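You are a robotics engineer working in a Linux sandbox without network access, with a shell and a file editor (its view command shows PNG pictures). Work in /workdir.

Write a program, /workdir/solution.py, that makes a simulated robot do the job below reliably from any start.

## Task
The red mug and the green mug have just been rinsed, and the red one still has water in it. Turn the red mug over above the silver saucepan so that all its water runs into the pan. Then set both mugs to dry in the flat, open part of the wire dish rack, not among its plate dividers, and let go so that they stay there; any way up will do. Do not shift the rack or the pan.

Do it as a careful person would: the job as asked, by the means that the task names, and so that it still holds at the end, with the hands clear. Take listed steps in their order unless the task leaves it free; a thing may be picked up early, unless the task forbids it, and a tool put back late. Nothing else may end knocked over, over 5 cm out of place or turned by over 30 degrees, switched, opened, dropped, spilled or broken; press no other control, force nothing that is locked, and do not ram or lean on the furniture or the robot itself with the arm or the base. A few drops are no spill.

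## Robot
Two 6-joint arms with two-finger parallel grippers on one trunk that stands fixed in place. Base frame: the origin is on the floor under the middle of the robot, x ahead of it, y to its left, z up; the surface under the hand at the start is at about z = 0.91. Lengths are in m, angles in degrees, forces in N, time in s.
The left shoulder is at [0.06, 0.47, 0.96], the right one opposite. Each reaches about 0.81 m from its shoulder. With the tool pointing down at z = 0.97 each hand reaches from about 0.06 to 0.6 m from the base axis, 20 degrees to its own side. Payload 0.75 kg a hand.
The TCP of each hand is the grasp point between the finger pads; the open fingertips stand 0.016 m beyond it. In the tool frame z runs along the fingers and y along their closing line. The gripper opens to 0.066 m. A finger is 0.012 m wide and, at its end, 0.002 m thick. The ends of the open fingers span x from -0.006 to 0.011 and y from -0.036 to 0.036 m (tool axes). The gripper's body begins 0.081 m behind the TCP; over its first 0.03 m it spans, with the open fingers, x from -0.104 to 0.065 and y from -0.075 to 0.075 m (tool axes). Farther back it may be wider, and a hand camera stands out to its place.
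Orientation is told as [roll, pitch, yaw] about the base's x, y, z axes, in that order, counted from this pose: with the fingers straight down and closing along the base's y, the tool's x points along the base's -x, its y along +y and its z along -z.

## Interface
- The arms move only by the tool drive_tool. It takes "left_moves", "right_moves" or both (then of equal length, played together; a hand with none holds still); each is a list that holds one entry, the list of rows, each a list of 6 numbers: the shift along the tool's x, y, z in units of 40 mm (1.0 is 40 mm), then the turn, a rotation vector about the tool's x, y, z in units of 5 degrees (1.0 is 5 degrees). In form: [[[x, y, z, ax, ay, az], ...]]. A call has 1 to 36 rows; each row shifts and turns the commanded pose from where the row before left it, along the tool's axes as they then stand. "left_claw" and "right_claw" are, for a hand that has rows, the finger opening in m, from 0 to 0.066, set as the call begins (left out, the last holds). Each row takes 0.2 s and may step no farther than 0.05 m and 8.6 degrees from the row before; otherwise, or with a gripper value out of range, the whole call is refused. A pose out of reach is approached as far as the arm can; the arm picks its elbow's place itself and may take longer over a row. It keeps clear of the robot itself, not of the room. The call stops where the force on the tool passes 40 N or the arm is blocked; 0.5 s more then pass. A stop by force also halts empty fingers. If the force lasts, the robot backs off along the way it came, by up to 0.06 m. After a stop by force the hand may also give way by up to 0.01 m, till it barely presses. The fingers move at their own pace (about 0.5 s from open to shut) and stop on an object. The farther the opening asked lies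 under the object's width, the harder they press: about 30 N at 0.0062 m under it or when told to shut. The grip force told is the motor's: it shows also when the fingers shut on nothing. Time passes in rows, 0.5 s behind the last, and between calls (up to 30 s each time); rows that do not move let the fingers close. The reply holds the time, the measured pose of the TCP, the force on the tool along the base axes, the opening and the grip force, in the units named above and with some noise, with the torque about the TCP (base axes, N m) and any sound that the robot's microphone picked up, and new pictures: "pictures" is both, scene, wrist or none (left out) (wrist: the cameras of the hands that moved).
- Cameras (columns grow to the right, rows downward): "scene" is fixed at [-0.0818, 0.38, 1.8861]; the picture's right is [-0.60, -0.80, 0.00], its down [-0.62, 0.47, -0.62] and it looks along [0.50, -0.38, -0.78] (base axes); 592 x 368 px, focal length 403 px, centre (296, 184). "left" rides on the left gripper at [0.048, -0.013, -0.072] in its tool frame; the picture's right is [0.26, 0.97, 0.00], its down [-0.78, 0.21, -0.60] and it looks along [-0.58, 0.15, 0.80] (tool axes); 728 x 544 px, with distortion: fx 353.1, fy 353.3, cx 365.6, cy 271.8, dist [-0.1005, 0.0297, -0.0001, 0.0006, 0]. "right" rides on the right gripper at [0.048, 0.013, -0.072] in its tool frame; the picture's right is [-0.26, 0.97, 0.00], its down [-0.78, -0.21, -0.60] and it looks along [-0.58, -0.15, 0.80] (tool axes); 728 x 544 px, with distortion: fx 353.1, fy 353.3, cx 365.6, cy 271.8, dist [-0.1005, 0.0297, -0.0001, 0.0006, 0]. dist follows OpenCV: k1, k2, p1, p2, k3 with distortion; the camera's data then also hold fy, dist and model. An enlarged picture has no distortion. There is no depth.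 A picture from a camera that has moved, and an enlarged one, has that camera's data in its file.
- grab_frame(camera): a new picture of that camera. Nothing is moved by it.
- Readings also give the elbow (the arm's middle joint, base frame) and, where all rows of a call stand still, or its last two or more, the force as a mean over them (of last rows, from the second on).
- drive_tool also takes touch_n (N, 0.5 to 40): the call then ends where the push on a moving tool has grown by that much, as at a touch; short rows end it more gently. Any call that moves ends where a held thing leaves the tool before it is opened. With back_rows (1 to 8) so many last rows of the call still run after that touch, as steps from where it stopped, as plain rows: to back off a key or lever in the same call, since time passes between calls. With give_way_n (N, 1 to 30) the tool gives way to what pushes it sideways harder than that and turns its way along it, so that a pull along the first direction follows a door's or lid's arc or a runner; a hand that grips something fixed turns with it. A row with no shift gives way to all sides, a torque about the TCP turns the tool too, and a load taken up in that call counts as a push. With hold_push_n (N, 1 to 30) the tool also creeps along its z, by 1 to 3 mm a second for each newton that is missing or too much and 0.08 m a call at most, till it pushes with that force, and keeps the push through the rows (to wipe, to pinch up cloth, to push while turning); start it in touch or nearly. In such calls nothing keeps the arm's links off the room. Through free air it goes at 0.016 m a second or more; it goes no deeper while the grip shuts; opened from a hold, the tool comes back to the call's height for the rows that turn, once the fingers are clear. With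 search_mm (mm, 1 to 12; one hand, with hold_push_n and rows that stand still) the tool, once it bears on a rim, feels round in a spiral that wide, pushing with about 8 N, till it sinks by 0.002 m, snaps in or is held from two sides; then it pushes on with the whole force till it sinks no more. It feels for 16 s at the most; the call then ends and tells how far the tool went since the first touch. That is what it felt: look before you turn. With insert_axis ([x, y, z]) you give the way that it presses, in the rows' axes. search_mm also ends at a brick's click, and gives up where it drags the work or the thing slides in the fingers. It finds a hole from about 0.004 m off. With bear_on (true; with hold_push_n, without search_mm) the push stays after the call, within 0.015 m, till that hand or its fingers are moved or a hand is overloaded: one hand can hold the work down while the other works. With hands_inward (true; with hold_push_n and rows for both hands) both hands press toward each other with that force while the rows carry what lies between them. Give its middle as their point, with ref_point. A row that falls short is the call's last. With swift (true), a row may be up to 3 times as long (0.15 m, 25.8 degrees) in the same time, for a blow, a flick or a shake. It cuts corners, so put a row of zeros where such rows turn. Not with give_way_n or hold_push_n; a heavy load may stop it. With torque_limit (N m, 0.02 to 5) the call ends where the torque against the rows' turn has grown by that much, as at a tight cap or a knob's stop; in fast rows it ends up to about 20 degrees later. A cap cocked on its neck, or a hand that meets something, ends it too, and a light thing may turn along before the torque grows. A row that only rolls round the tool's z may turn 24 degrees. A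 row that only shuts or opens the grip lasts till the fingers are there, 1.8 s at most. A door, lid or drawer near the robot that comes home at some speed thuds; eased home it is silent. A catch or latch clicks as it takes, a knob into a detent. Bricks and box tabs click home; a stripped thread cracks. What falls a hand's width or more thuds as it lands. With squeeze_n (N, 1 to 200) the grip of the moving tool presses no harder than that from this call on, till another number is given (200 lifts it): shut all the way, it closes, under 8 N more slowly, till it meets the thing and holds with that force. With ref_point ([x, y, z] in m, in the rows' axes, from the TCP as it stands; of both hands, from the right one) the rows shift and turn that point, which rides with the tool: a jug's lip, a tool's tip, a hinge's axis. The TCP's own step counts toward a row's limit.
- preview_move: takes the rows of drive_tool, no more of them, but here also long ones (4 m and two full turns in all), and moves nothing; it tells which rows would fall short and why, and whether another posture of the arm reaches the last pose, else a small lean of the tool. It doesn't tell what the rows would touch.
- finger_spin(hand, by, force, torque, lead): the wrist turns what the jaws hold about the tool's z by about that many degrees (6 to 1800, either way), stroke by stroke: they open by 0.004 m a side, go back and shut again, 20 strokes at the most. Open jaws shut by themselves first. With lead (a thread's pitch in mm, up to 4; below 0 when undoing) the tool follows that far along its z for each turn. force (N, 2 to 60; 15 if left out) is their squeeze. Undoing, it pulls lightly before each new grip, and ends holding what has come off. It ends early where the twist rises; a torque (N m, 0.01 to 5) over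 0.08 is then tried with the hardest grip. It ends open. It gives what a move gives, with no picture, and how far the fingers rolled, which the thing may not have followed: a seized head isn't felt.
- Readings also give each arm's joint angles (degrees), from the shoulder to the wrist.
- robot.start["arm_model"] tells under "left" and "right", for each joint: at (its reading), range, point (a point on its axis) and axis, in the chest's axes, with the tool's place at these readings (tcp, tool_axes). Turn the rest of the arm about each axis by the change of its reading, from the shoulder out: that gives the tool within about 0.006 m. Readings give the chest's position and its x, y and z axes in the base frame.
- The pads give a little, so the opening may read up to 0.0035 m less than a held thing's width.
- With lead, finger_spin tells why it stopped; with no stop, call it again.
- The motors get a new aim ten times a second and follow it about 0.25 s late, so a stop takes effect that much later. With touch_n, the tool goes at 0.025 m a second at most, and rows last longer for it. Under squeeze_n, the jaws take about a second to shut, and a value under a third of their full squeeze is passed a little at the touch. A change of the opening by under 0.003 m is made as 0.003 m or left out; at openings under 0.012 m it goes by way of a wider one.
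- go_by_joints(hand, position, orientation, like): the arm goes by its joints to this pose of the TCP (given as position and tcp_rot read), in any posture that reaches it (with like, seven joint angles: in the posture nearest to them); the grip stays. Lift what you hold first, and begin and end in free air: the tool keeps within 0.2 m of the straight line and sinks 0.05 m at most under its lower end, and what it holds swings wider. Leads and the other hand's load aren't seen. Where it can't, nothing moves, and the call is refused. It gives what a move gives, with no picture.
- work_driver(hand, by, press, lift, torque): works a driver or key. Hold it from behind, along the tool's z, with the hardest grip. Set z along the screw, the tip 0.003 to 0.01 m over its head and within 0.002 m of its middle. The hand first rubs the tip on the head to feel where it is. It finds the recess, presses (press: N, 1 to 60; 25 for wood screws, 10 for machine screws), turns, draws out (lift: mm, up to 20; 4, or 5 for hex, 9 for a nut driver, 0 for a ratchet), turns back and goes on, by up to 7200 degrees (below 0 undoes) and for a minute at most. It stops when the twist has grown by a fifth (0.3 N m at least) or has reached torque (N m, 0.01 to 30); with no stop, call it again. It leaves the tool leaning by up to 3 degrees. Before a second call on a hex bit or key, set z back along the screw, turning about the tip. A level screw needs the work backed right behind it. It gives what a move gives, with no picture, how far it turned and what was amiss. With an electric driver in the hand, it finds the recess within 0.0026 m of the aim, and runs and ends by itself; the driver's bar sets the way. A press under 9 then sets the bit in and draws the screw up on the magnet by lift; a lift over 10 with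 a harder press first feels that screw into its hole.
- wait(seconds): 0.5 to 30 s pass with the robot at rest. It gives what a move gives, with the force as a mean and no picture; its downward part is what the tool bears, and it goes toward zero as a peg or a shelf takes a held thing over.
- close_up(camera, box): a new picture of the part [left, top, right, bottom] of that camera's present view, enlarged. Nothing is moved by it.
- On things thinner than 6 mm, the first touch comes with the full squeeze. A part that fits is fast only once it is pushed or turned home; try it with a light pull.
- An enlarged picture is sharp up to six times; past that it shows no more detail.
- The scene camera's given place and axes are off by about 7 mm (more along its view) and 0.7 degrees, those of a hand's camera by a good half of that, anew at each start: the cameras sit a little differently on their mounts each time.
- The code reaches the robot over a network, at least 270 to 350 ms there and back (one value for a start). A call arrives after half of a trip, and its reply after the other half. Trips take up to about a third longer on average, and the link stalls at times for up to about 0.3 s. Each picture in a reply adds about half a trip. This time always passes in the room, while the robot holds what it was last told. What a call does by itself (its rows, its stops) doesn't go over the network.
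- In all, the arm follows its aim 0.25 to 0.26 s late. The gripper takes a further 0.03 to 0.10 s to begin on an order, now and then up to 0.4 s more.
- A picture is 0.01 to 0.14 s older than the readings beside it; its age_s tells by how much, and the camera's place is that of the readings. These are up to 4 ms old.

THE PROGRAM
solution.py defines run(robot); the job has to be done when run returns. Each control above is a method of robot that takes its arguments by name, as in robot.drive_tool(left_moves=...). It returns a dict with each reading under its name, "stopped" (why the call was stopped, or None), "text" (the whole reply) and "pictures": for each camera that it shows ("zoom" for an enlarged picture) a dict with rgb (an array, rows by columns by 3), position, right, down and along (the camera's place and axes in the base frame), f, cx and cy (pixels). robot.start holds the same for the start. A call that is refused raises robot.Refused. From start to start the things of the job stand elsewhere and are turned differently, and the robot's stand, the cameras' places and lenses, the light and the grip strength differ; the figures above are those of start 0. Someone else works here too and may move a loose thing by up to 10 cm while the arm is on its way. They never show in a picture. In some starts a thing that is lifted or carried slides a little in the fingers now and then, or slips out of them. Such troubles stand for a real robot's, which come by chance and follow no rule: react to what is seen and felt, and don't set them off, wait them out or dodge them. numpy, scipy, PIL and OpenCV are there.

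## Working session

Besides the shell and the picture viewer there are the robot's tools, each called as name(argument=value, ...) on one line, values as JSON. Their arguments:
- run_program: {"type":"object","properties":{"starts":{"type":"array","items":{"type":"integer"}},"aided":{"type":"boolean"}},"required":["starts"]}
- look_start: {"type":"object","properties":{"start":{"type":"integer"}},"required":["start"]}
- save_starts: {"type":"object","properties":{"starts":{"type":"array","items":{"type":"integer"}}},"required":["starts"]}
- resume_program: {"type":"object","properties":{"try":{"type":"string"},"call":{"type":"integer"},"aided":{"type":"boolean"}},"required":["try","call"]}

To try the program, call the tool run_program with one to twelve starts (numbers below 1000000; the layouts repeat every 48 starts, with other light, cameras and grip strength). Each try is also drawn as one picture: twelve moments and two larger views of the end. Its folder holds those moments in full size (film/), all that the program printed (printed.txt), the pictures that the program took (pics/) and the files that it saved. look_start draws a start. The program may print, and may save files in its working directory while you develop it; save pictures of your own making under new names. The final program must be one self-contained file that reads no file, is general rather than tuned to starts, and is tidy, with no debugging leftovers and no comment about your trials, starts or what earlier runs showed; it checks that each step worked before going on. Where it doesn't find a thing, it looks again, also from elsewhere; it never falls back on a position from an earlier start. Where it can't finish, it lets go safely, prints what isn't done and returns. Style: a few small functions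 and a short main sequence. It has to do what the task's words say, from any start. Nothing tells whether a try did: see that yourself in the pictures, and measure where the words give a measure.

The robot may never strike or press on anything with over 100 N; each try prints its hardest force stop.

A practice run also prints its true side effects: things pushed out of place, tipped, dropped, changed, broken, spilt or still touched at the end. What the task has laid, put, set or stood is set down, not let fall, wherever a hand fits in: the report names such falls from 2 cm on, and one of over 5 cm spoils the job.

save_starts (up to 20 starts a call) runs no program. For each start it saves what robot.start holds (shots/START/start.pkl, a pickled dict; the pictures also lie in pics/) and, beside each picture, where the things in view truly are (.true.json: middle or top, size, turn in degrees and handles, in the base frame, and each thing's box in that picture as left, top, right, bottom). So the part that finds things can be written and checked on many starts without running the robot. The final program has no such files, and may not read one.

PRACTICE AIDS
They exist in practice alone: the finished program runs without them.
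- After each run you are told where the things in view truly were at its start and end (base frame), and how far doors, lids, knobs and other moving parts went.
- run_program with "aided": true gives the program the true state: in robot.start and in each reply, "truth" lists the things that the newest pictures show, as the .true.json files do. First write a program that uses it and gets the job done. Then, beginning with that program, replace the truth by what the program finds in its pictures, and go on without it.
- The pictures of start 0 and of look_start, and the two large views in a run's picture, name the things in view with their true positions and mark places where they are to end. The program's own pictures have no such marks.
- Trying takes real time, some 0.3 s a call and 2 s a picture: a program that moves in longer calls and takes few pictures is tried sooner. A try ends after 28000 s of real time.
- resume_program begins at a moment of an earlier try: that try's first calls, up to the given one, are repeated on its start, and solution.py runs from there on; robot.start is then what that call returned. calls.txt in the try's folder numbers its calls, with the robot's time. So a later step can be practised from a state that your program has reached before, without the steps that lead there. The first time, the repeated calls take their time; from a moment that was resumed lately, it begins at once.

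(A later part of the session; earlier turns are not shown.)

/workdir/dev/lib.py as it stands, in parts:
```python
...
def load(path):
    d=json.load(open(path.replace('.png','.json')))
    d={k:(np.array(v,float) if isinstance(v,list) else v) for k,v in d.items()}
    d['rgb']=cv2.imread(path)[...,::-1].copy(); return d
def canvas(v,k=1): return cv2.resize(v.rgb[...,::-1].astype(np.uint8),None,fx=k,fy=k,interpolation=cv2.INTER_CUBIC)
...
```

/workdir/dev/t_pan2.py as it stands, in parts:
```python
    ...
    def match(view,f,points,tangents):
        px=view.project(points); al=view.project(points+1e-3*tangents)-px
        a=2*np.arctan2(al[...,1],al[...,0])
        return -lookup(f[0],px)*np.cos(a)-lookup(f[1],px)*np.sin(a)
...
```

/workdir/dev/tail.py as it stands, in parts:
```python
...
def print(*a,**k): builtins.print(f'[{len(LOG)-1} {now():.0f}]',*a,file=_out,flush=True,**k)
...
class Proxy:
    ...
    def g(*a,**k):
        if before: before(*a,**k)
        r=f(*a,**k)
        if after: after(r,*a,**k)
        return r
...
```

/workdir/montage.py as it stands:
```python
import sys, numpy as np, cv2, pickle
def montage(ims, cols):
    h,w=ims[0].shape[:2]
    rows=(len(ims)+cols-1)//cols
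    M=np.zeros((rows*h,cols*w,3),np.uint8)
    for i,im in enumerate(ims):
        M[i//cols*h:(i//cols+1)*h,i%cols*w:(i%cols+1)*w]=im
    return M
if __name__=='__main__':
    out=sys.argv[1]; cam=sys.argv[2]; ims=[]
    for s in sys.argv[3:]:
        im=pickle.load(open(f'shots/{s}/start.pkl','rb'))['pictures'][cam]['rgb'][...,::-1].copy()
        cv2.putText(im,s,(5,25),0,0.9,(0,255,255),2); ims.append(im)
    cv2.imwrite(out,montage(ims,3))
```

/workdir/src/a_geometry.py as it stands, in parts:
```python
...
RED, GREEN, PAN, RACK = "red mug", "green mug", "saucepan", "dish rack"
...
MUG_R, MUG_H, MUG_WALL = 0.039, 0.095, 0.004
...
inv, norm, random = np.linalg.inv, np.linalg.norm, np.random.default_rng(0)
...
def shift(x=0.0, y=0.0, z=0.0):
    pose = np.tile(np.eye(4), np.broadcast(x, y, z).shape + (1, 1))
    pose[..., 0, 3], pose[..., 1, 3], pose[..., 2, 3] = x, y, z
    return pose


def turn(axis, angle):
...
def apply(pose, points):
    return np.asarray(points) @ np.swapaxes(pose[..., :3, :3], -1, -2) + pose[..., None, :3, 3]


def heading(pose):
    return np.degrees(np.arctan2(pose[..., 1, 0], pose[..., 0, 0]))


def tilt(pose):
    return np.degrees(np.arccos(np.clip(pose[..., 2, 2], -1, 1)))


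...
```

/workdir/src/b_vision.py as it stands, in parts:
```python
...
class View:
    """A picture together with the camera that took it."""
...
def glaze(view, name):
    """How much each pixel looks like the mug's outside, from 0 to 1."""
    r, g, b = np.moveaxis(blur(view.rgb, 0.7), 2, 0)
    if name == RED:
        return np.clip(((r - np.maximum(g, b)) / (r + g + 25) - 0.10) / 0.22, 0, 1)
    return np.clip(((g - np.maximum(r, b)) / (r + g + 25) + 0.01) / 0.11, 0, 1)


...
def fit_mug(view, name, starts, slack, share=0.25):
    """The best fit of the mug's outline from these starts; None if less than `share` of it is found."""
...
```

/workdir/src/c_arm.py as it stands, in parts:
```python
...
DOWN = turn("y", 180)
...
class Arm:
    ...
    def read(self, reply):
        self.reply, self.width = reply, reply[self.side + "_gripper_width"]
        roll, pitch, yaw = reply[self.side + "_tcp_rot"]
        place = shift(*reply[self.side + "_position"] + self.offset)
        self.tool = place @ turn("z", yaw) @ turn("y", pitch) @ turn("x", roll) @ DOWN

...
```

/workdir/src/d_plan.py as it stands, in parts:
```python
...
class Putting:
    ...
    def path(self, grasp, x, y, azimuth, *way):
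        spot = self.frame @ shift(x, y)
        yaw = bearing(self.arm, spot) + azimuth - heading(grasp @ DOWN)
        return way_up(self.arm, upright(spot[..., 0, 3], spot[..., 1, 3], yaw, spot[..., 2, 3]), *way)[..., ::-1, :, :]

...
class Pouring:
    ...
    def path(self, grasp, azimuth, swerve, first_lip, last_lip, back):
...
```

```bash
cd /workdir; for s in 1054 1018; do echo "#### $s"; cut -c1-210 runs/020_start$s/out.txt | sed -n 8,60p; tail -4 runs/020_start$s/out.txt | cut -c1-200; done
```

```text
#### 1054
[24 86] locate red mug 0.12 (0.437 -0.058 0.910 h-153 t0) T(0.439 -0.077 0.909 h-158 t0) tilt0 m=(85, 214)
[24 86] plan [ 1.1  2.4  1.5  2.1  1.6  2.7  2.3  1.7 10.1] [-16.98  -0.93  34.57   0.     0.07 112.47   5.37 146.09  51.49   0.14] 1.40
[24 86] == pick_up right
[27 96]   confirm [-2.6  4.3 -2. ] (0.438 -0.067 0.908 h-153 t1) m=(70, 161)
[30 100]   confirm [-0.6 -2.8 -1. ] (0.439 -0.070 0.907 h-153 t1) m=(51, 154)
[33 103]   confirm [-1.7 -2.2 -0.3] (0.440 -0.073 0.907 h-153 t3) m=(43, 168)
[40 116]   grasp slid 52.7 tip(lean 35 t 6.9 r -36.0 z 76.0) tip(lean 69 t 13.8 r -46.4 z 85.7) w 0.0053 (0.399 -0.094 1.067 h-175 t34) T(0.433 -0.075 1.077 h-152 t0) tilt2 m=(47, 160)
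[40 116] plan [1.3 1.8 2.6 2.1] [ 64.28  57.3  139.39  60.     0.  ] 1.05
[42 123] locate dish rack 0.11 (0.726 0.104 0.910 h-90 t0) T(0.720 0.100 0.910 h-90 t0) m=(1128, 1155) rack=0.83
[43 123] locate saucepan 0.11 (0.718 -0.256 0.910 h176 t0) T(0.714 -0.259 0.910 h177 t0) pan=0.8 at=[ 0.718 -0.256]
[44 123] locate green mug 0.11 (0.379 0.252 0.910 h91 t0) T(0.375 0.247 0.909 h91 t0) tilt0 m=(199, 214)
[45 123]   grasp slid 4.1 tip(lean 69 t 13.8 r -46.4 z 85.7) tip(lean 69 t 18.5 r -44.3 z 84.0) w 0.0053 (0.702 -0.303 1.065 h123 t3) T(0.706 -0.326 1.082 h134 t0) tilt38 m=(51, 159)
[45 123] == pour right
[52 152]   grasp slid 7.2 tip(lean 69 t 18.5 r -44.3 z 84.0) tip(lean 70 t 17.5 r -40.0 z 86.8) w 0.0053 (0.740 -0.274 1.203 h-157 t143) T[0.709, -0.26, 1.16] yaw-134.0 tilt101 mine [ 0.702 -0.263  1.171] axis 
[55 163] plan [ 0.7 -0.4  1.5  2.7] [  0.15   0.02 -44.37   0.01   0.53   5.54] 1.36
[55 163] plan [6.5 5.  2.3 2.6] [  0.46   0.05 -50.39   0.     0.     0.  ] 0.00
[58 171] locate dish rack 0.11 (0.726 0.104 0.910 h-90 t0) T(0.720 0.100 0.910 h-90 t0) m=(1115, 1155) rack=0.81
[59 171] locate saucepan 0.11 (0.718 -0.256 0.910 h175 t0) T(0.714 -0.259 0.910 h177 t0) pan=0.74 at=[ 0.718 -0.256]
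[60 171] locate green mug 0.11 (0.379 0.252 0.910 h90 t0) T(0.375 0.247 0.909 h91 t0) tilt0 m=(201, 214)
[61 171]   grasp slid 7.5 tip(lean 70 t 17.5 r -40.0 z 86.8) tip(lean 72 t 25.7 r -39.7 z 86.4) w 0.005 (0.458 0.049 1.061 h-178 t5) T(0.489 0.045 1.082 h-169 t0) tilt42 m=(48, 157)
[61 171] == put_down right
[76 200] Setback: the mug is not borne where it should be
[76 200] plan [ 0.3 -0.4  1.6  2.6] [  0.15   0.01 -59.84   0.     0.     4.77] 1.31
[76 200] plan [6.4 5.1 2.4 2.6] [  0.46   0.05 -64.36   0.     0.     0.  ] 0.00
[81 207] locate dish rack 0.11 (0.726 0.104 0.910 h-90 t0) T(0.720 0.100 0.910 h-90 t0) m=(1116, 1155) rack=0.81
[82 207] locate saucepan 0.11 (0.718 -0.256 0.910 h175 t0) T(0.714 -0.259 0.910 h177 t0) pan=0.74 at=[ 0.718 -0.256]
[83 207] locate green mug 0.11 (0.379 0.252 0.910 h90 t0) T(0.375 0.247 0.909 h91 t0) tilt0 m=(204, 214)
[84 207]   grasp slid 20.8 tip(lean 72 t 25.7 r -39.7 z 86.4) tip(lean 70 t 15.8 r -50.5 z 86.1) w 0.0046 (0.478 0.058 1.066 h166 t2) T[0.474, 0.041, 1.14] yaw-175.0 tilt49 mine [0.459 0.063 1.113] axis 134 m=(
[84 207] plan [6.4 6.7 2.6 2.7] [  0.46   0.05 -75.85   0.     0.     0.25] 0.00
[89 218] locate dish rack 0.11 (0.726 0.104 0.910 h-90 t0) T(0.720 0.100 0.910 h-90 t0) m=(1129, 1155) rack=0.83
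[90 218] locate saucepan 0.11 (0.718 -0.256 0.910 h175 t0) T(0.714 -0.259 0.910 h177 t0) pan=0.74 at=[ 0.718 -0.256]
[91 218] locate green mug 0.11 (0.379 0.252 0.910 h90 t0) T(0.375 0.247 0.909 h91 t0) tilt0 m=(199, 214)
[92 218]   grasp slid 1.4 tip(lean 70 t 15.8 r -50.5 z 86.1) tip(lean 70 t 17.7 r -50.4 z 85.6) w 0.0046 (0.459 0.050 1.062 h159 t1) T[0.456, 0.031, 1.137] yaw175.0 tilt49 mine [0.442 0.057 1.11 ] axis 11 m=(46
[92 218] == put_down right
[107 248] Setback: the mug is not borne where it should be
[107 248] plan [ 1.5 -0.4  1.6  2.6] [  0.14   0.03 -65.25   0.     0.     5.47] 1.34
[107 248] plan [6.5 6.4 2.8 2.6] [  0.46   0.05 -72.78   0.     0.14   0.  ] 0.01
[109 251] locate dish rack 0.11 (0.726 0.104 0.910 h-90 t0) T(0.720 0.100 0.910 h-90 t0) m=(1126, 1155) rack=0.82
[110 251] locate saucepan 0.11 (0.718 -0.256 0.910 h175 t0) T(0.714 -0.259 0.910 h177 t0) pan=0.74 at=[ 0.718 -0.256]
[111 251] locate green mug 0.11 (0.379 0.252 0.910 h91 t0) T(0.375 0.247 0.909 h91 t0) tilt0 m=(199, 214)
[112 251]   grasp slid 3.3 tip(lean 70 t 17.7 r -50.4 z 85.6) tip(lean 71 t 20.3 r -50.4 z 85.9) w 0.0046 (0.458 0.048 1.061 h162 t2) T[0.458, 0.028, 1.138] yaw178.0 tilt52 mine [0.441 0.054 1.109] axis 30 m=(4
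[112 251] == put_down right
[128 282] Setback: the mug is not borne where it should be
[128 282] plan [ 1.3 -0.5  1.3  2.4] [  0.14   0.03 -67.7    0.03   0.    16.52] 1.49
[128 282] plan [6.4 6.8 2.8 2.7] [  0.46   0.05 -81.89   0.     0.     0.11] 0.00
[131 287] locate dish rack 0.11 (0.726 0.104 0.910 h-90 t0) T(0.720 0.100 0.910 h-90 t0) m=(1126, 1155) rack=0.82
[132 287] locate saucepan 0.11 (0.718 -0.256 0.910 h175 t0) T(0.714 -0.259 0.910 h177 t0) pan=0.74 at=[ 0.718 -0.256]
[133 287] locate green mug 0.11 (0.379 0.252 0.910 h91 t0) T(0.375 0.247 0.909 h91 t0) tilt0 m=(199, 214)
[134 287]   grasp slid 2.8 tip(lean 71 t 20.3 r -50.4 z 85.9) tip(lean 71 t 24.5 r -50.1 z 85.2) w 0.0043 (0.460 0.047 1.066 h157 t1) T[0.458, 0.029, 1.147] yaw170.0 tilt56 mine [0.443 0.055 1.114] axis 47 m=(4
[134 287] == put_down right
[149 318] Setback: the mug is not borne where it should be
[149 318] plan [ 1.3 -0.6  1.2  2.6] [  0.14   0.03 -71.52   0.02   0.    13.81] 1.45
[149 318] plan [6.5 7.  2.8 2.7] [  0.46   0.05 -88.3    0.     0.     0.  ] 0.00
[377 686] Setback: the mug is not borne where it should be
[377 686] Not done: stand both mugs in the flat part of the rack
[377 686] Not done: put everything down and take the hands away
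[377 686] END cpu 111
#### 1018
[24 86] locate red mug 0.12 (0.496 0.066 0.910 h18 t0) T(0.512 0.027 0.909 h12 t0) tilt0 m=(81, 214)
[24 86] plan [1.2 2.4 1.5 3.7 0.8 2.7 2.3 4.5 8.1] [ -9.75  -0.8   35.     0.    16.78 108.37  14.62 148.97  54.62   0.14] 1.57
[24 86] == pick_up right
[27 96]   confirm [-4.9 10.6  3.1] (0.500 0.059 0.913 h20 t3) m=(76, 161)
[29 98]   confirm [ 3.7 -2.1 -1.5] (0.503 0.057 0.912 h18 t3) m=(67, 165)
[32 102]   confirm [ 3.  -2.7 -1.6] (0.505 0.054 0.910 h18 t4) m=(49, 172)
[39 115]   grasp slid 51.8 tip(lean 35 t 7.0 r -36.0 z 76.1) tip(lean 68 t 13.3 r -39.6 z 85.6) w 0.0052 (0.473 0.022 1.062 h2 t18) T(0.498 0.017 1.079 h13 t0) tilt17 m=(48, 162)
[39 115] plan [1.4 1.9 2.1 3.7] [ 73.46  45.54 137.01  60.     0.  ] 1.02
[44 125] locate dish rack 0.11 (0.818 0.220 0.910 h-90 t0) T(0.820 0.200 0.910 h-90 t0) m=(1089, 1155) rack=0.74
[45 125] locate saucepan 0.11 None T(0.681 -0.161 0.910 h-9 t0) pan=0.57 at=[ 0.674 -0.148]
[46 125] locate green mug 0.11 (0.540 0.195 0.910 h3 t0) T(0.545 0.175 0.909 h4 t0) tilt0 m=(135, 213)
[47 125]   grasp slid 4.2 tip(lean 68 t 13.3 r -39.6 z 85.6) tip(lean 68 t 15.1 r -37.5 z 82.4) w 0.0052 (0.682 -0.196 1.062 h-56 t1) T(0.692 -0.213 1.107 h-52 t0) tilt39 m=(54, 163)
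[47 125] == pour right
[54 154]   grasp slid 24.3 tip(lean 68 t 15.1 r -37.5 z 82.4) tip(lean 72 t 29.3 r -23.5 z 86.3) w 0.0052 (0.685 -0.163 1.227 h24 t147) T[0.688, -0.141, 1.167] yaw57.0 tilt112 mine [ 0.681 -0.139  1.182] axis 1
[57 165] plan [ 0.6 -0.9 -1.1  2.7] [  0.14  -0.02 -25.04   0.     6.9   24.79] 1.86
[57 165] plan [2.6 4.3 1.7 2.6] [  0.55   0.04 -47.26   0.     0.     2.4 ] 0.06
[59 170] locate dish rack 0.11 (0.818 0.220 0.910 h-90 t0) T(0.820 0.200 0.910 h-90 t0) m=(1087, 1154) rack=0.74
[60 170] locate saucepan 0.11 (0.678 -0.148 0.910 h-9 t0) T(0.681 -0.161 0.910 h-9 t0) pan=0.81 at=[ 0.678 -0.148]
[61 170] locate green mug 0.11 (0.541 0.194 0.910 h3 t0) T(0.545 0.175 0.909 h4 t0) tilt0 m=(95, 213)
[62 170]   grasp slid 4.7 tip(lean 72 t 29.3 r -23.5 z 86.3) tip(lean 72 t 33.1 r -21.3 z 87.6) w 0.0052 (0.548 0.041 1.063 h4 t1) T(0.570 0.042 1.106 h-16 t0) tilt44 m=(60, 153)
[62 170] == put_down right
[76 197] Setback: the mug is not borne where it should be
[76 197] plan [ 0.2 -0.9 -1.2  2.9] [  0.15  -0.02 -32.41   0.02   2.73  10.45] 1.74
[76 197] plan [2.4 4.2 1.8 2.5] [  0.55   0.05 -56.73   0.     0.     3.47] 0.05
[81 204] locate dish rack 0.11 (0.818 0.220 0.910 h-90 t0) T(0.820 0.200 0.910 h-90 t0) m=(1095, 1155) rack=0.74
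[82 204] locate saucepan 0.11 (0.678 -0.148 0.910 h-9 t0) T(0.681 -0.161 0.910 h-9 t0) pan=0.81 at=[ 0.678 -0.148]
[83 204] locate green mug 0.11 (0.541 0.195 0.910 h3 t0) T(0.545 0.175 0.909 h4 t0) tilt0 m=(101, 213)
[84 204]   grasp slid 6.9 tip(lean 72 t 33.1 r -21.3 z 87.6) tip(lean 73 t 36.1 r -13.5 z 86.9) w 0.0047 (0.547 0.040 1.069 h3 t0) T[0.589, 0.037, 1.166] yaw-21.0 tilt50 mine [0.566 0.042 1.117] axis 101 m=(63,
[84 204] == put_down right
[100 234] Setback: the mug is not borne where it should be
[100 234] plan [ 0.  -1.2 -1.   2.8] [  0.15  -0.02 -73.64   0.01   8.42  19.25] 1.88
[100 234] plan [2.1 4.2 1.6 2.6] [  0.55   0.05 -68.57   0.     0.01   0.11] 0.02
[103 240] locate dish rack 0.11 (0.818 0.220 0.910 h-90 t0) T(0.820 0.200 0.910 h-90 t0) m=(1094, 1154) rack=0.74
[104 240] locate saucepan 0.11 (0.678 -0.148 0.910 h-9 t0) T(0.681 -0.161 0.910 h-9 t0) pan=0.81 at=[ 0.678 -0.148]
[105 240] locate green mug 0.11 (0.541 0.194 0.910 h4 t0) T(0.545 0.175 0.909 h4 t0) tilt0 m=(102, 213)
[106 240]   grasp slid 5.7 tip(lean 73 t 36.1 r -13.5 z 86.9) tip(lean 74 t 38.5 r -7.1 z 88.7) w 0.0044 (0.551 0.042 1.068 h1 t3) T[0.597, 0.041, 1.168] yaw-24.0 tilt53 mine [0.572 0.044 1.115] axis 47 m=(61, 
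[106 240] == put_down right
[122 270] Setback: the mug is not borne where it should be
[122 270] plan [ 0.  -1.2 -0.9  2.8] [  0.15  -0.02 -85.09   0.03   8.58  13.75] 1.91
[122 270] plan [2.5 4.5 1.9 2.6] [  0.55   0.05 -82.31   0.     0.     0.97] 0.04
[125 275] locate dish rack 0.11 (0.818 0.220 0.910 h-90 t0) T(0.820 0.200 0.910 h-90 t0) m=(1090, 1155) rack=0.74
[126 275] locate saucepan 0.11 (0.678 -0.148 0.910 h-9 t0) T(0.681 -0.161 0.910 h-9 t0) pan=0.81 at=[ 0.678 -0.148]
[127 275] locate green mug 0.11 (0.541 0.194 0.910 h5 t0) T(0.545 0.175 0.909 h4 t0) tilt0 m=(104, 213)
[128 275]   grasp slid 5.8 tip(lean 74 t 38.5 r -7.1 z 88.7) tip(lean 74 t 38.8 r 1.0 z 88.5) w 0.0044 (0.547 0.042 1.063 h0 t2) T[0.591, 0.04, 1.17] yaw-31.0 tilt59 mine [0.567 0.044 1.11 ] axis 46 m=(64, 154)
[128 275] == put_down right
[144 306] Setback: the mug is not borne where it should be
[144 306] plan [ 0.  -1.2 -1.   2.8] [  0.15  -0.02 -98.6    0.02   9.67  14.15] 1.92
[144 306] plan [2.1 4.4 1.8 2.5] [  0.55   0.05 -91.43   0.     0.     0.42] 0.02
[146 310] locate dish rack 0.11 (0.818 0.220 0.910 h-90 t0) T(0.820 0.200 0.910 h-90 t0) m=(1088, 1154) rack=0.74
[147 310] locate saucepan 0.11 (0.678 -0.148 0.910 h-9 t0) T(0.681 -0.161 0.910 h-9 t0) pan=0.81 at=[ 0.678 -0.148]
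[148 310] locate green mug 0.11 (0.541 0.194 0.910 h3 t0) T(0.545 0.175 0.909 h4 t0) tilt0 m=(127, 213)
[149 310]   grasp slid 2.8 tip(lean 74 t 38.8 r 1.0 z 88.5) tip(lean 74 t 38.4 r 4.2 z 87.4) w 0.0042 (0.550 0.047 1.068 h0 t1) T[0.593, 0.045, 1.179] yaw-34.0 tilt63 mine [0.569 0.048 1.115] axis 33 m=(67, 154
[149 310] == put_down right
[364 661] Setback: the mug is not borne where it should be
[364 661] Not done: stand both mugs in the flat part of the rack
[364 661] Not done: put everything down and take the hands away
[364 661] END cpu 100
```

```bash
cd /workdir; cut -c1-230 runs/020_start1041/out.txt | sed -n 28,95p
```

```text
[60 164] plan [4.6 5.3 1.6 2.7] [  0.31   0.05 -28.23   0.     0.    17.71] 0.09
[64 175] locate dish rack 0.11 (0.604 0.186 0.910 h-91 t0) T(0.620 0.200 0.910 h-90 t0) m=(1096, 1124) rack=0.81
[65 175] locate saucepan 0.11 (0.498 -0.168 0.910 h1 t0) T(0.519 -0.150 0.910 h0 t0) pan=0.76 at=[ 0.498 -0.168]
[66 175] locate green mug 0.11 (0.294 0.280 0.910 h177 t0) T(0.313 0.292 0.909 h179 t0) tilt0 m=(130, 214)
[67 175]   grasp slid 2.3 tip(lean 21 t 0.0 r -39.7 z 71.5) tip(lean 20 t -0.3 r -39.1 z 69.4) w 0.0053 (0.314 0.048 1.076 h-4 t17) T(0.322 0.048 1.075 h-4 t0) tilt15 m=(66, 188)
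[67 175] == put_down right
[74 192]   lowered [ 0.9 -0.2  7.2] [-0.6 -0.4 10.2] [2.3, 3.1, 12.7] (0.315 0.051 0.918 h-3 t1)
[79 210] locate red mug 0.11 (0.306 0.049 0.910 h-6 t0) T(0.325 0.064 0.909 h-7 t0) tilt0 m=(129, 214)
[80 210] locate green mug 0.11 (0.294 0.280 0.910 h179 t0) T(0.313 0.292 0.909 h179 t0) tilt0 m=(136, 214)
[82 219] locate green mug 0.12 (0.296 0.281 0.910 h179 t0) T(0.313 0.292 0.909 h179 t0) tilt0 m=(140, 214)
[82 219] plan [ 2.4  1.6  2.   2.8  2.   2.6  9.1  3.2 13.4] [-52.64   0.58   7.25   0.     0.34  -0.11   0.01  47.6    0.     0.    16.03] 0.28
[82 219] == pick_up left
[84 226]   confirm [5.6 2.1 0.8] (0.299 0.281 0.911 h180 t0) m=(156, 214)
[87 230]   confirm [ 0.3 -0.9 -0.8] (0.300 0.280 0.910 h179 t1) m=(137, 207)
[89 232]   confirm [ 0.  -0.1 -0.8] (0.300 0.280 0.909 h179 t1) m=(109, 214)
[93 242]   grasp slid 12.4 tip(lean 7 t 1.4 r 36.0 z 68.9) tip(lean 11 t 7.9 r 37.2 z 74.0) w 0.0036 (0.297 0.292 1.053 h170 t3) T(0.314 0.298 1.055 h169 t0) tilt2 m=(72, 193)
[93 242] plan [2.6 1.5 1.8 2.7] [-0.12  0.   55.1   0.    0.   12.08] 0.50
[98 255] locate dish rack 0.11 (0.604 0.186 0.910 h-91 t0) T(0.620 0.200 0.910 h-90 t0) m=(997, 1124) rack=0.7
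[99 255] locate saucepan 0.11 (0.498 -0.168 0.910 h1 t0) T(0.519 -0.150 0.910 h0 t0) pan=0.78 at=[ 0.498 -0.168]
[100 255] locate red mug 0.11 (0.306 0.048 0.910 h-6 t0) T(0.325 0.064 0.909 h-7 t0) tilt0 m=(70, 214)
[101 255]   grasp slid 9.7 tip(lean 11 t 7.9 r 37.2 z 74.0) tip(lean 6 t 6.4 r 36.3 z 68.6) w 0.0036 (0.533 0.311 1.072 h-63 t13) T(0.540 0.332 1.075 h-66 t0) tilt12 m=(63, 179)
[101 255] == put_down left
[109 272]   lowered [ 1.  -0.3  0.3] [1.9 0.2 8.9] [11.7, -3.1, 20.4] (0.532 0.303 0.935 h-64 t1)
[113 284] locate green mug 0.11 (0.533 0.309 0.934 h-68 t0) T(0.548 0.323 0.933 h-67 t0) tilt0 m=(182, 213)
[114 284] locate red mug 0.11 (0.306 0.049 0.910 h-6 t0) T(0.325 0.064 0.909 h-7 t0) tilt0 m=(131, 214)
[117 297] locate red mug 0.12 (0.312 0.054 0.910 h-8 t0) T(0.325 0.064 0.909 h-7 t0) tilt0 m=(132, 214)
[117 297] plan [1.3 1.9 1.6 2.7 2.  2.6 1.8 4.2 6.3] [21.01  0.49 10.54  0.01  7.66  0.02 -0.01 43.    0.    0.   16.66] 0.91
[117 297] == pick_up left
[120 305]   confirm [ 3.5  3.2 -0.4] (0.311 0.050 0.910 h-8 t1) m=(138, 193)
[122 308]   confirm [ 0.1 -0.8 -1.4] (0.311 0.050 0.908 h-8 t1) m=(129, 180)
[124 310]   confirm [-0.2 -0.8 -0.7] (0.311 0.050 0.908 h-8 t1) m=(93, 181)
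[128 320] STOP stopped in row 15 (left hand): the held thing left the tool; the commanded pose is now the measured one []
[128 320] Setback: the mug is not in the fingers
[131 329] locate green mug 0.11 (0.533 0.309 0.934 h-68 t0) T(0.548 0.323 0.933 h-67 t0) tilt0 m=(180, 213)
[132 329] locate red mug 0.11 (0.335 0.148 0.949 h-77 t90) T[0.404, 0.164, 0.941] yaw-65.0 tilt89 mine [0.383 0.152 0.931] axis 13 m=(31, 112)
[134 340] locate red mug 0.12 (0.345 0.147 0.949 h-63 t90) T[0.404, 0.164, 0.941] yaw-65.0 tilt89 mine [0.39  0.163 0.931] axis 27 m=(88, 213)
[134 340] plan [ 0.8  0.7  2.   2.8  0.4  2.4  4.6 -1.9  1.2] [-43.94  -0.19  51.33   0.01   4.9    0.09   0.02 -62.53   0.01   3.14  19.86] 1.31
[134 340] plan [ 1.4 -0.2  0.8  2.8 -3.   2.8  7.  -1.9  1.2] [ 128.39   -0.82  -59.17    0.07   15.2     0.13    0.03 -170.      0.01    0.     10.13] 2.39
[134 340] plan [ 9.4  4.2  2.7  2.7  0.4  2.4  4.6 -1.9  1.2] [-43.88  -0.6   51.21   0.     6.62   0.31  -0.   -51.47   0.11   2.24  13.82] 0.66
[134 340] plan [11.7  9.9  1.9  2.7 -3.   2.8  6.9 -1.9  1.2] [129.56  -0.98 -60.     0.02   5.61   0.28   0.05 127.65   0.1    2.75   2.69] 0.93
[134 340] Setback: no hand can take the red mug
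[136 358] locate green mug 0.11 (0.533 0.309 0.934 h-67 t0) T(0.548 0.323 0.933 h-67 t0) tilt0 m=(181, 213)
[137 358] locate red mug 0.11 (0.336 0.144 0.949 h-65 t90) T[0.404, 0.164, 0.941] yaw-65.0 tilt89 mine [0.386 0.149 0.94 ] axis 25 m=(96, 213)
[139 368] locate red mug 0.12 (0.344 0.148 0.949 h-63 t90) T[0.404, 0.164, 0.941] yaw-65.0 tilt89 mine [0.394 0.155 0.939] axis 27 m=(89, 213)
[139 368] plan [ 1.   1.   2.2  2.7  1.1  2.6  1.8 -2.   1.2] [-170.      0.28  -45.19    0.      2.44    0.08    0.02 -160.53    0.01    3.13   20.77] 1.11
[139 368] plan [ 0.3 -0.3  1.   2.9 -4.1  2.9  5.3 -1.9  1.2] [ 164.05   -0.48  -59.97    0.      0.      0.13    0.03 -167.77    0.03    2.43    7.13] 2.28
[139 368] plan [ 9.   5.3  3.4  2.8  1.1  2.6  1.8 -2.   1.2] [-170.      0.87  -45.2     0.      6.51    0.31    0.04  142.08    0.02    0.6     2.69] 0.02
[139 368] plan [ 9.3  8.6  2.2  2.6 -3.6  2.9  2.7 -2.1  1.2] [-156.75   -0.94  -60.      0.      9.99    0.31    0.05  139.82    0.1     4.28   25.83] 0.99
[139 368] Setback: no hand can take the red mug
[141 390] locate green mug 0.11 (0.533 0.309 0.934 h-67 t0) T(0.548 0.323 0.933 h-67 t0) tilt0 m=(182, 213)
[142 390] locate red mug 0.11 (0.336 0.145 0.949 h-66 t90) T[0.404, 0.164, 0.941] yaw-65.0 tilt89 mine [0.386 0.149 0.94 ] axis 24 m=(97, 213)
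[144 400] locate red mug 0.12 (0.345 0.147 0.949 h-63 t90) T[0.404, 0.164, 0.941] yaw-65.0 tilt89 mine [0.394 0.155 0.939] axis 27 m=(90, 213)
[144 400] plan [ 1.4  1.2  2.   2.8  1.1  2.6  1.8 -2.   1.2] [-170.      0.28  -45.24    0.01    6.45    0.09    0.02 -151.51    0.06    0.46   13.55] 1.25
[144 400] plan [ 1.6 -0.   0.1  2.6 -3.9  2.9  4.7 -1.9  1.2] [-6.92  0.9  60.    0.11  1.88  0.13  0.02 40.3   0.02  3.11 18.62] 2.59
[144 400] plan [10.6  9.8  2.2  2.8  1.1  2.6  1.8 -2.   1.2] [-170.      0.79  -45.25    0.      6.7     0.29    0.05 -164.85    0.      0.03    7.71] 0.01
[144 400] plan [ 7.   3.   3.5  2.7 -3.6  2.9  2.8 -2.   1.2] [-157.7    -0.82  -60.      0.03   10.72    0.31    0.05 -131.19    0.09    8.8    17.73] 1.13
[144 400] Setback: no hand can take the red mug
[146 424] locate green mug 0.11 (0.533 0.309 0.934 h-67 t0) T(0.548 0.323 0.933 h-67 t0) tilt0 m=(181, 213)
[147 424] locate red mug 0.11 (0.336 0.145 0.949 h-65 t90) T[0.404, 0.164, 0.941] yaw-65.0 tilt89 mine [0.386 0.149 0.94 ] axis 25 m=(96, 213)
[149 434] locate red mug 0.12 (0.345 0.147 0.949 h-63 t90) T[0.404, 0.164, 0.941] yaw-65.0 tilt89 mine [0.394 0.154 0.94 ] axis 27 m=(88, 213)
[149 434] plan [ 1.8  1.   2.   2.7  1.2  2.6  1.8 -2.   1.2] [-170.      0.84  -44.34    0.      0.52    0.11    0.01 -141.45    0.      7.19   27.92] 1.26
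[149 434] plan [ 0.7 -0.1  0.4  2.5 -4.   2.9  4.7 -2.   1.2] [-5.88  0.92 60.    0.05 15.82  0.13  0.02 39.06  0.06  3.   23.26] 2.68
[149 434] plan [ 6.7  7.7  1.9  2.8  1.2  2.6  1.8 -2.   1.2] [-170.      0.95  -44.35    0.     13.68    0.29    0.06 -102.71    0.03    0.      7.79] 0.15
[149 434] plan [11.7 10.6  1.7  2.7 -3.6  2.9  2.8 -2.1  1.2] [-157.22   -1.    -60.      0.      2.73    0.28    0.05  162.77    0.03    0.09    3.02] 0.58
[149 434] Setback: no hand can take the red mug
[151 456] locate green mug 0.11 (0.533 0.309 0.934 h-67 t0) T(0.548 0.323 0.933 h-67 t0) tilt0 m=(182, 213)
[152 456] locate red mug 0.11 (0.336 0.145 0.949 h-65 t90) T[0.404, 0.164, 0.941] yaw-65.0 tilt89 mine [0.386 0.149 0.94 ] axis 25 m=(96, 213)
[154 466] locate red mug 0.12 (0.345 0.147 0.949 h-63 t90) T[0.404, 0.164, 0.941] yaw-65.0 tilt89 mine [0.395 0.155 0.939] axis 27 m=(87, 213)
```

```bash
cd /workdir; cat > dev/l_grasp.py <<'E'
exec(open('/workdir/dev/lib.py').read())
ims=[]
for a in sys.argv[1:]:
    run,i=a.split(':'); L=pickle.load(open(f'runs/{run}/log.pkl','rb')); r=L[int(i)][2]
    c,p=next(iter(r['pictures'].items())); ims.append(canvas(View(p)))
while len(ims)%2: ims.append(ims[0]*0)
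cv2.imwrite('v/g.png',np.vstack([np.hstack(ims[i:i+2]) for i in range(0,len(ims),2)]))
E
python dev/l_grasp.py 020_start1054:33 020_start1054:40 020_start1018:40 020_start1018:39 2>&1 | tail -2; python dev/l_grasp.py 020_start1054:33 020_start1054:40 020_start1018:32 020_start1018:39; grep -h "grasp slid" runs/020*/out.txt | awk '{print $5,$7,$15}' | head -0; for f in runs/020*/out.txt; do echo $f $(grep -A5 "== pick_up" $f | grep "grasp slid" | awk '{print $7"->"$15"/"$NF}' | tr '\n' ' ') $(grep -A5 "== pick_up" $f | grep "grasp slid" | grep -o "m=(.*" | tr '\n' ' '); done; diff <(cat old/v18/*.py) <(cat src/*.py) | grep -n "lean" | cut -c1-220
```

```text
        ~~~~^^^^^^^^^^^^^^^^^^^^^^^^^^^^^
StopIteration
runs/020_start1009/out.txt 33->31/175) 21->21/171) m=(56, 175) m=(82, 171)
runs/020_start1011/out.txt 25->23/184) 13->13/155) m=(76, 184) m=(69, 155)
runs/020_start1013/out.txt 28->27/171) 15->15/214) 18->17/166) m=(61, 171) m=(89, 214) m=(62, 166)
runs/020_start1018/out.txt 35->68/162) m=(48, 162)
runs/020_start1020/out.txt 30->27/155) 25->24/203) m=(60, 155) m=(62, 203)
runs/020_start1022/out.txt 24->24/176) 35->33/166) 35->35/191) m=(60, 176) m=(60, 166) m=(55, 191)
runs/020_start1027/out.txt 23->20/195) 12->12/214) m=(80, 195) m=(81, 214)
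runs/020_start1033/out.txt 33->29/176) 13->12/167) 25->25/163) m=(51, 176) m=(76, 167) m=(72, 163)
runs/020_start1039/out.txt 35->30/171) 9->8/199) 18->17/188) m=(59, 171) m=(81, 199) m=(79, 188)
runs/020_start1041/out.txt 27->23/179) 7->11/193) m=(52, 179) m=(72, 193)
runs/020_start1048/out.txt 20->15/146) 18->12/202) 30->25/188) m=(47, 146) m=(107, 202) m=(83, 188)
runs/020_start1054/out.txt 35->69/160) m=(47, 160)
94:<     tip = shift(0.0003 * lean, np.sign(side) * 0.036, MUG_H - 0.028 + 0.00026 * lean)
96:>     tip = shift(0.0002 * lean, np.sign(side) * 0.036, MUG_H - 0.028 + 0.00026 * np.abs(lean))
122:<     def rate(azimuth, side, lean, back, *rest):
123:<         grasp, mugs = grasp_for(azimuth, side, lean), way_up(use.arm, mug, back)
124:<         from_handle = np.abs(wrap(heading(grasp @ DOWN) + np.sign(side) * (90 + lean / 3))) - 35 - lean / 3
126:>     def rate(azimuth, side, lean, back, pitch, *rest):
127:>         grasp, mugs = grasp_for(azimuth, side, lean), way_up(use.arm, mug, back, 0, pitch)
128:>         from_handle = np.abs(wrap(heading(grasp @ DOWN) + np.sign(side) * (90 + lean / 3))) - 35 - np.abs(lean) / 3
134:<         return margins, cost + back + (lean / 60) ** 2
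136:>         return margins, cost + 3 * back + pitch / 100 + (lean / 60) ** 2 - 8 * (mug @ grasp - mug)[..., 0, 3]
```

View /workdir/v/g.png

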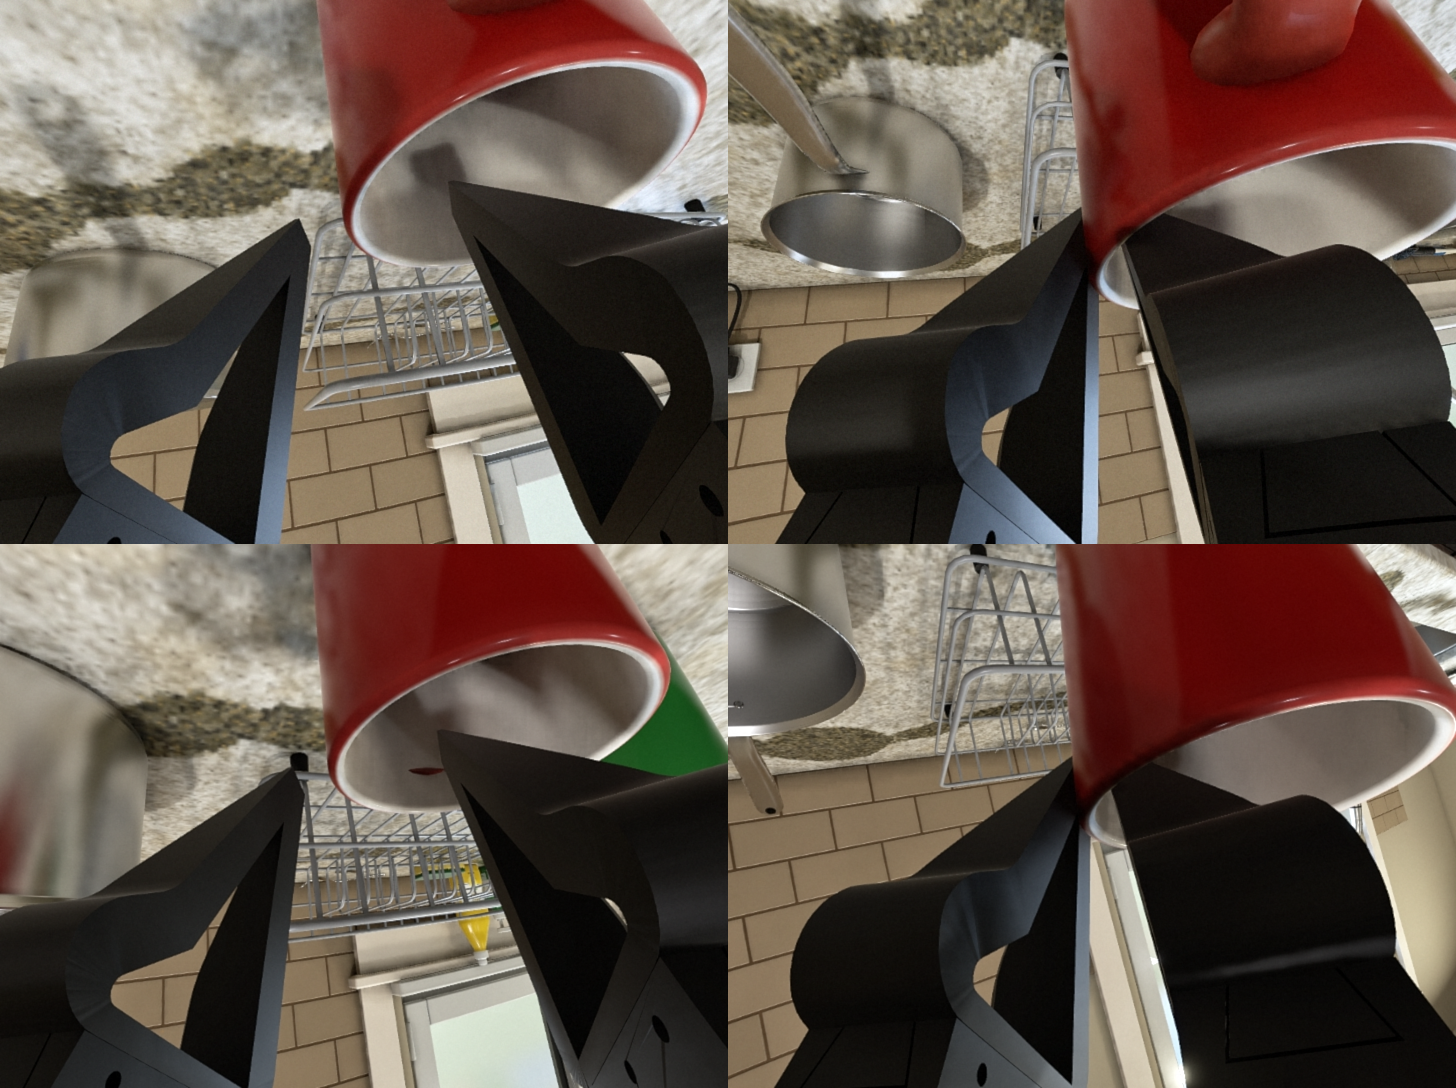

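```bash
cd /workdir; cat > dev/t_grasp.py <<'E'
exec(open('/workdir/dev/lib.py').read())
import re,os
def cases(pats):
    out=[]
    for pat in pats:
        for d in sorted(glob.glob(f'runs/{pat}*')):
            if not os.path.exists(d+'/log.pkl'): continue
            L=pickle.load(open(d+'/log.pkl','rb')); side=None
            for l in open(d+'/out.txt'):
                if 'Setback: the mug is not borne' in l: break
                m=re.match(r'\[(\d+) \d+\]\s+grasp slid \S+ tip\(lean (\S+) t (\S+) r (\S+) z (\S+)\) tip\(lean (\S+) ',l)
                if not m: continue
                i=int(m[1]); lean,t,r,z,new=map(float,m.groups()[1:])
                if lean>55: break
                side,p=next(iter(L[i][2]['pictures'].items()))
                rep=next(x[2] for x in L[i::-1] if side+'_position' in x[2])
                roll,pitch,yaw=rep[side+'_tcp_rot']; tool=shift(*rep[side+'_position'])@turn('z',yaw)@turn('y',pitch)@turn('x',roll)@DOWN
                g=shift(t/1e3,r/1e3,z/1e3)@turn('y',-lean)@DOWN@shift(-0.0025,0,-0.016)
                tt=re.search(r'tilt(\d+)',l)
                out.append((d[5:],i,p,tool,g,new,int(tt[1]) if tt else None))
    return out
def tip(g):
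    g=turn('z',-heading(g@DOWN))@g; p=apply(g,[0.0025,0,0.016])[0]; return np.r_[np.degrees(np.arctan2(g[0,2],-g[2,2])),p*1000].round()
if __name__=='__main__':
    C=cases(['018','020']); pickle.dump(C,open('v/grasps.pkl','wb')); print(len(C))
    _fo=fit_outline; M=[]
    def fit_outline(*a):
        r=_fo(*a); M.append(r); return r
    for d,i,p,tool,g,new,tt in C:
        v=View(p); name=max((RED,GREEN),key=lambda n:(glaze(v,n)>0.9).sum()); M.clear()
        T=fit_mug(v,name,tool@turn('y',[0,-12,12,-24,24])@inv(g),[0.006,0.006,0.006,6,6,0.01],0.12)
        if tip(g)[0]>=30 or abs(tilt(T)-tt)>8: print(d,i,tip(g),'true',tt,'got %.0f'%tilt(T),[(int(tip(inv(m[0])@tool)[0]),m[1],round(1000*(apply(inv(m[0]),v.eye)[0,2]-MUG_H))) for m in M])
E
python dev/t_grasp.py
```

```text
168
018_start10 41 [ 35.  10. -36.  76.] true 2 got 4 [(32, 63, 30), (31, 59, 30), (37, 33, 24), (13, 33, 52), (66, 13, -18)]
018_start10 47 [ 32.   3. -35.  74.] true 3 got 1 [(31, 60, 30), (29, 42, 31), (35, 47, 27), (8, 22, 58), (57, 12, 0)]
018_start10 54 [ 31.   3. -35.  73.] true 151 got 144 [(31, 66, 30), (29, 61, 31), (33, 54, 29), (9, 31, 52), (54, 22, -1)]
018_start10 63 [ 31.   3. -33.  73.] true 5 got 2 [(30, 62, 33), (28, 60, 35), (31, 55, 32), (13, 31, 49), (56, 10, 2)]
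018_start10 95 [ 34.  10. -36.  76.] true 3 got 3 [(35, 69, 28), (33, 67, 30), (49, 35, 14), (12, 33, 60), (64, 25, -17)]
018_start10 103 [ 35.   1. -38.  76.] true 20 got 23 [(32, 72, 33), (30, 85, 35), (40, 33, 25), (27, 49, 38), (60, 21, -9)]
018_start10 134 [35. 10. 36. 76.] true 1 got 7 [(36, 43, 30), (29, 48, 36), (40, 24, 18), (20, 37, 42), (66, 16, -16)]
018_start12 126 [31.  9. 36. 75.] true 6 got 9 [(28, 54, 35), (26, 64, 37), (31, 34, 33), (11, 31, 56), (56, 9, 4)]
018_start14 88 [ 35.  10. -36.  76.] true 3 got 3 [(32, 63, 33), (30, 54, 34), (50, 26, 4), (25, 43, 38), (61, 29, -9)]
018_start14 98 [ 32.   9. -33.  77.] true 21 got 22 [(29, 83, 39), (29, 82, 39), (30, 71, 38), (12, 27, 52), (56, 26, 8)]
018_start22 38 [31.  9. 36. 75.] true 3 got 5 [(32, 52, 32), (30, 47, 33), (39, 31, 24), (13, 22, 47), (53, 17, 6)]
018_start22 45 [32.  8. 37. 74.] true 1 got 2 [(33, 65, 30), (29, 58, 34), (40, 29, 24), (14, 25, 49), (55, 24, 3)]
018_start22 52 [33.  8. 38. 73.] true 141 got 141 [(32, 57, 33), (29, 64, 35), (42, 29, 23), (23, 42, 41), (59, 13, -4)]
018_start31 36 [ 35.  10. -36.  76.] true 5 got 11 [(31, 40, 32), (25, 68, 43), (35, 22, 22), (22, 52, 43), (59, 4, -8)]
018_start38 41 [35. 10. 36. 76.] true 1 got 5 [(31, 42, 31), (26, 34, 35), (41, 30, 22), (21, 34, 37), (60, 18, -4)]
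018_start38 47 [31. 11. 34. 73.] true 5 got 2 [(31, 48, 30), (29, 43, 33), (33, 33, 26), (13, 10, 45), (57, 13, 0)]
018_start38 54 [31. 12. 34. 72.] true 149 got 141 [(30, 59, 32), (29, 62, 33), (30, 58, 32), (20, 40, 37), (57, 24, -5)]
018_start38 96 [ 34.  10. -36.  76.] true 2 got 1 [(34, 62, 28), (33, 61, 29), (37, 49, 26), (12, 18, 55), (59, 21, -6)]
018_start38 104 [ 34.  10. -37.  75.] true 12 got 13 [(34, 56, 28), (33, 54, 29), (42, 40, 21), (15, 11, 47), (60, 19, -7)]
018_start38 137 [34. 10. 36. 76.] true 3 got 3 [(33, 50, 27), (22, 35, 40), (40, 30, 22), (14, 38, 46), (59, 16, -4)]
018_start38 146 [33. 10. 34. 72.] true 23 got 21 [(35, 57, 26), (21, 40, 41), (39, 40, 23), (11, 36, 48), (57, 16, 2)]
018_start39 130 [34. 10. 36. 76.] true 1 got 6 [(34, 58, 29), (32, 59, 31), (40, 31, 19), (10, 32, 53), (61, 22, -7)]
018_start39 136 [32.  7. 33. 75.] true 11 got 14 [(32, 60, 30), (29, 52, 32), (39, 42, 25), (8, 31, 54), (58, 19, 0)]
018_start43 35 [ 35.  10. -36.  76.] true 4 got 4 [(32, 44, 31), (29, 35, 34), (46, 9, 20), (12, 18, 53), (63, 12, -4)]
018_start43 40 [ 32.   8. -34.  75.] true 2 got 1 [(32, 51, 32), (27, 38, 35), (38, 19, 26), (7, 20, 60), (57, 7, -1)]
018_start43 47 [ 32.   7. -34.  74.] true 138 got 136 [(28, 69, 34), (27, 68, 35), (31, 39, 33), (14, 33, 47), (56, 1, -7)]
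018_start43 88 [ 34.  10. -36.  76.] true 0 got 2 [(34, 78, 28), (34, 78, 28), (35, 72, 27), (16, 27, 43), (60, 24, -8)]
018_start43 96 [ 34.   8. -35.  75.] true 16 got 15 [(34, 66, 27), (33, 63, 28), (41, 44, 21), (7, 29, 68), (60, 24, -9)]
018_start43 139 [ 35.  10. -36.  76.] true 1 got 4 [(32, 62, 29), (29, 49, 36), (45, 32, 15), (9, 17, 63), (62, 16, -13)]
018_start43 146 [ 32.   6. -35.  71.] true 19 got 19 [(32, 77, 27), (32, 71, 27), (33, 71, 27), (31, 69, 28), (58, 19, -9)]
018_start46 37 [ 35.  10. -36.  76.] true 2 got 4 [(35, 52, 30), (29, 44, 35), (46, 22, 22), (19, 25, 41), (65, 16, -10)]
018_start46 43 [ 35.   6. -38.  79.] true 3 got 2 [(33, 69, 32), (31, 68, 33), (47, 27, 21), (9, 27, 59), (62, 18, -5)]
018_start46 59 [ 33.   5. -38.  77.] true 3 got 2 [(32, 68, 34), (29, 67, 36), (40, 27, 27), (11, 38, 55), (58, 25, 2)]
018_start46 66 [ 32.   5. -38.  74.] true 143 got 144 [(32, 67, 35), (29, 61, 36), (41, 41, 27), (14, 26, 44), (46, 22, 14)]
018_start46 82 [ 32.   4. -37.  80.] true 2 got 5 [(29, 58, 38), (27, 59, 40), (36, 16, 31), (12, 34, 48), (59, 15, 4)]
018_start46 148 [35. 10. 36. 76.] true 4 got 3 [(31, 61, 27), (25, 36, 35), (45, 27, 18), (16, 35, 45), (64, 13, -11)]
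018_start46 154 [31.  8. 36. 70.] true 23 got 23 [(30, 53, 28), (27, 39, 29), (40, 24, 22), (10, 35, 52), (59, 13, -5)]
018_start47 33 [32. 10. 36. 75.] true 1 got 3 [(31, 73, 32), (30, 66, 33), (35, 42, 28), (9, 23, 58), (54, 18, 3)]
018_start47 39 [31.  8. 40. 74.] true 2 got 1 [(31, 61, 33), (29, 54, 35), (37, 41, 23), (12, 25, 49), (57, 22, -1)]
018_start47 46 [31.  6. 40. 75.] true 146 got 144 [(31, 59, 34), (30, 52, 35), (38, 43, 27), (11, 32, 49), (55, 17, 4)]
018_start47 54 [31.  4. 40. 75.] true 1 got 1 [(29, 56, 35), (26, 45, 38), (36, 31, 28), (15, 30, 47), (52, 12, 8)]
020_start1009 37 [ 33.   6. -36.  76.] true 4 got 4 [(31, 57, 37), (25, 40, 39), (44, 23, 27), (17, 15, 45), (48, 14, 14)]
020_start1009 43 [ 31.   5. -34.  78.] true 6 got 1 [(30, 48, 36), (23, 42, 41), (41, 10, 27), (5, 17, 64), (57, 9, 6)]
020_start1009 50 [ 30.   4. -32.  76.] true 143 got 137 [(26, 70, 39), (25, 68, 39), (39, 14, 29), (12, 33, 48), (54, 2, -3)]
020_start1018 39 [ 35.   7. -36.  76.] true 17 got 18 [(35, 32, 27), (28, 47, 32), (43, 15, 18), (11, 16, 55), (68, 51, -19)]
020_start1020 36 [ 30.   6. -36.  75.] true 3 got 4 [(27, 60, 35), (21, 35, 37), (36, 35, 32), (11, 27, 41), (53, 9, 2)]
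020_start1022 99 [35.  7. 36. 76.] true 2 got 2 [(33, 58, 29), (30, 49, 30), (43, 24, 21), (11, 29, 58), (62, 12, -6)]
020_start1022 107 [33.  6. 40. 74.] true 24 got 25 [(33, 53, 29), (26, 38, 33), (40, 35, 24), (9, 26, 62), (62, 15, -9)]
020_start1022 138 [ 35.   7. -36.  76.] true 2 got 3 [(35, 55, 27), (31, 37, 30), (43, 35, 19), (11, 24, 58), (63, 14, -12)]
020_start1022 146 [ 35.   6. -31.  75.] true 19 got 22 [(35, 72, 27), (34, 69, 27), (36, 68, 26), (16, 24, 45), (61, 23, -8)]
020_start1033 35 [ 33.   6. -36.  76.] true 5 got 9 [(29, 52, 32), (25, 42, 34), (41, 29, 25), (10, 15, 49), (54, 15, 0)]
020_start1033 133 [25.  8. 38. 72.] true 14 got 36 [(24, 59, 38), (22, 53, 39), (31, 42, 34), (3, 64, 58), (48, 24, 6)]
020_start1039 40 [ 35.   7. -36.  76.] true 18 got 24 [(30, 60, 32), (27, 43, 33), (40, 19, 27), (16, 22, 40), (55, 9, 9)]
020_start1039 46 [ 30.  10. -34.  74.] true 4 got 0 [(30, 64, 32), (25, 37, 34), (34, 48, 29), (6, 29, 52), (58, 3, -1)]
020_start1039 53 [ 30.  11. -34.  72.] true 142 got 140 [(24, 74, 41), (23, 69, 41), (27, 53, 40), (19, 52, 42), (49, 12, 5)]
020_start1048 157 [30.  6. 36. 75.] true 11 got 13 [(25, 78, 36), (25, 82, 36), (26, 69, 35), (9, 41, 54), (55, 13, 0)]
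020_start1054 40 [ 35.   7. -36.  76.] true 2 got 35 [(34, 39, 25), (26, 35, 30), (44, 17, 17), (10, 15, 58), (69, 53, -20)]
```

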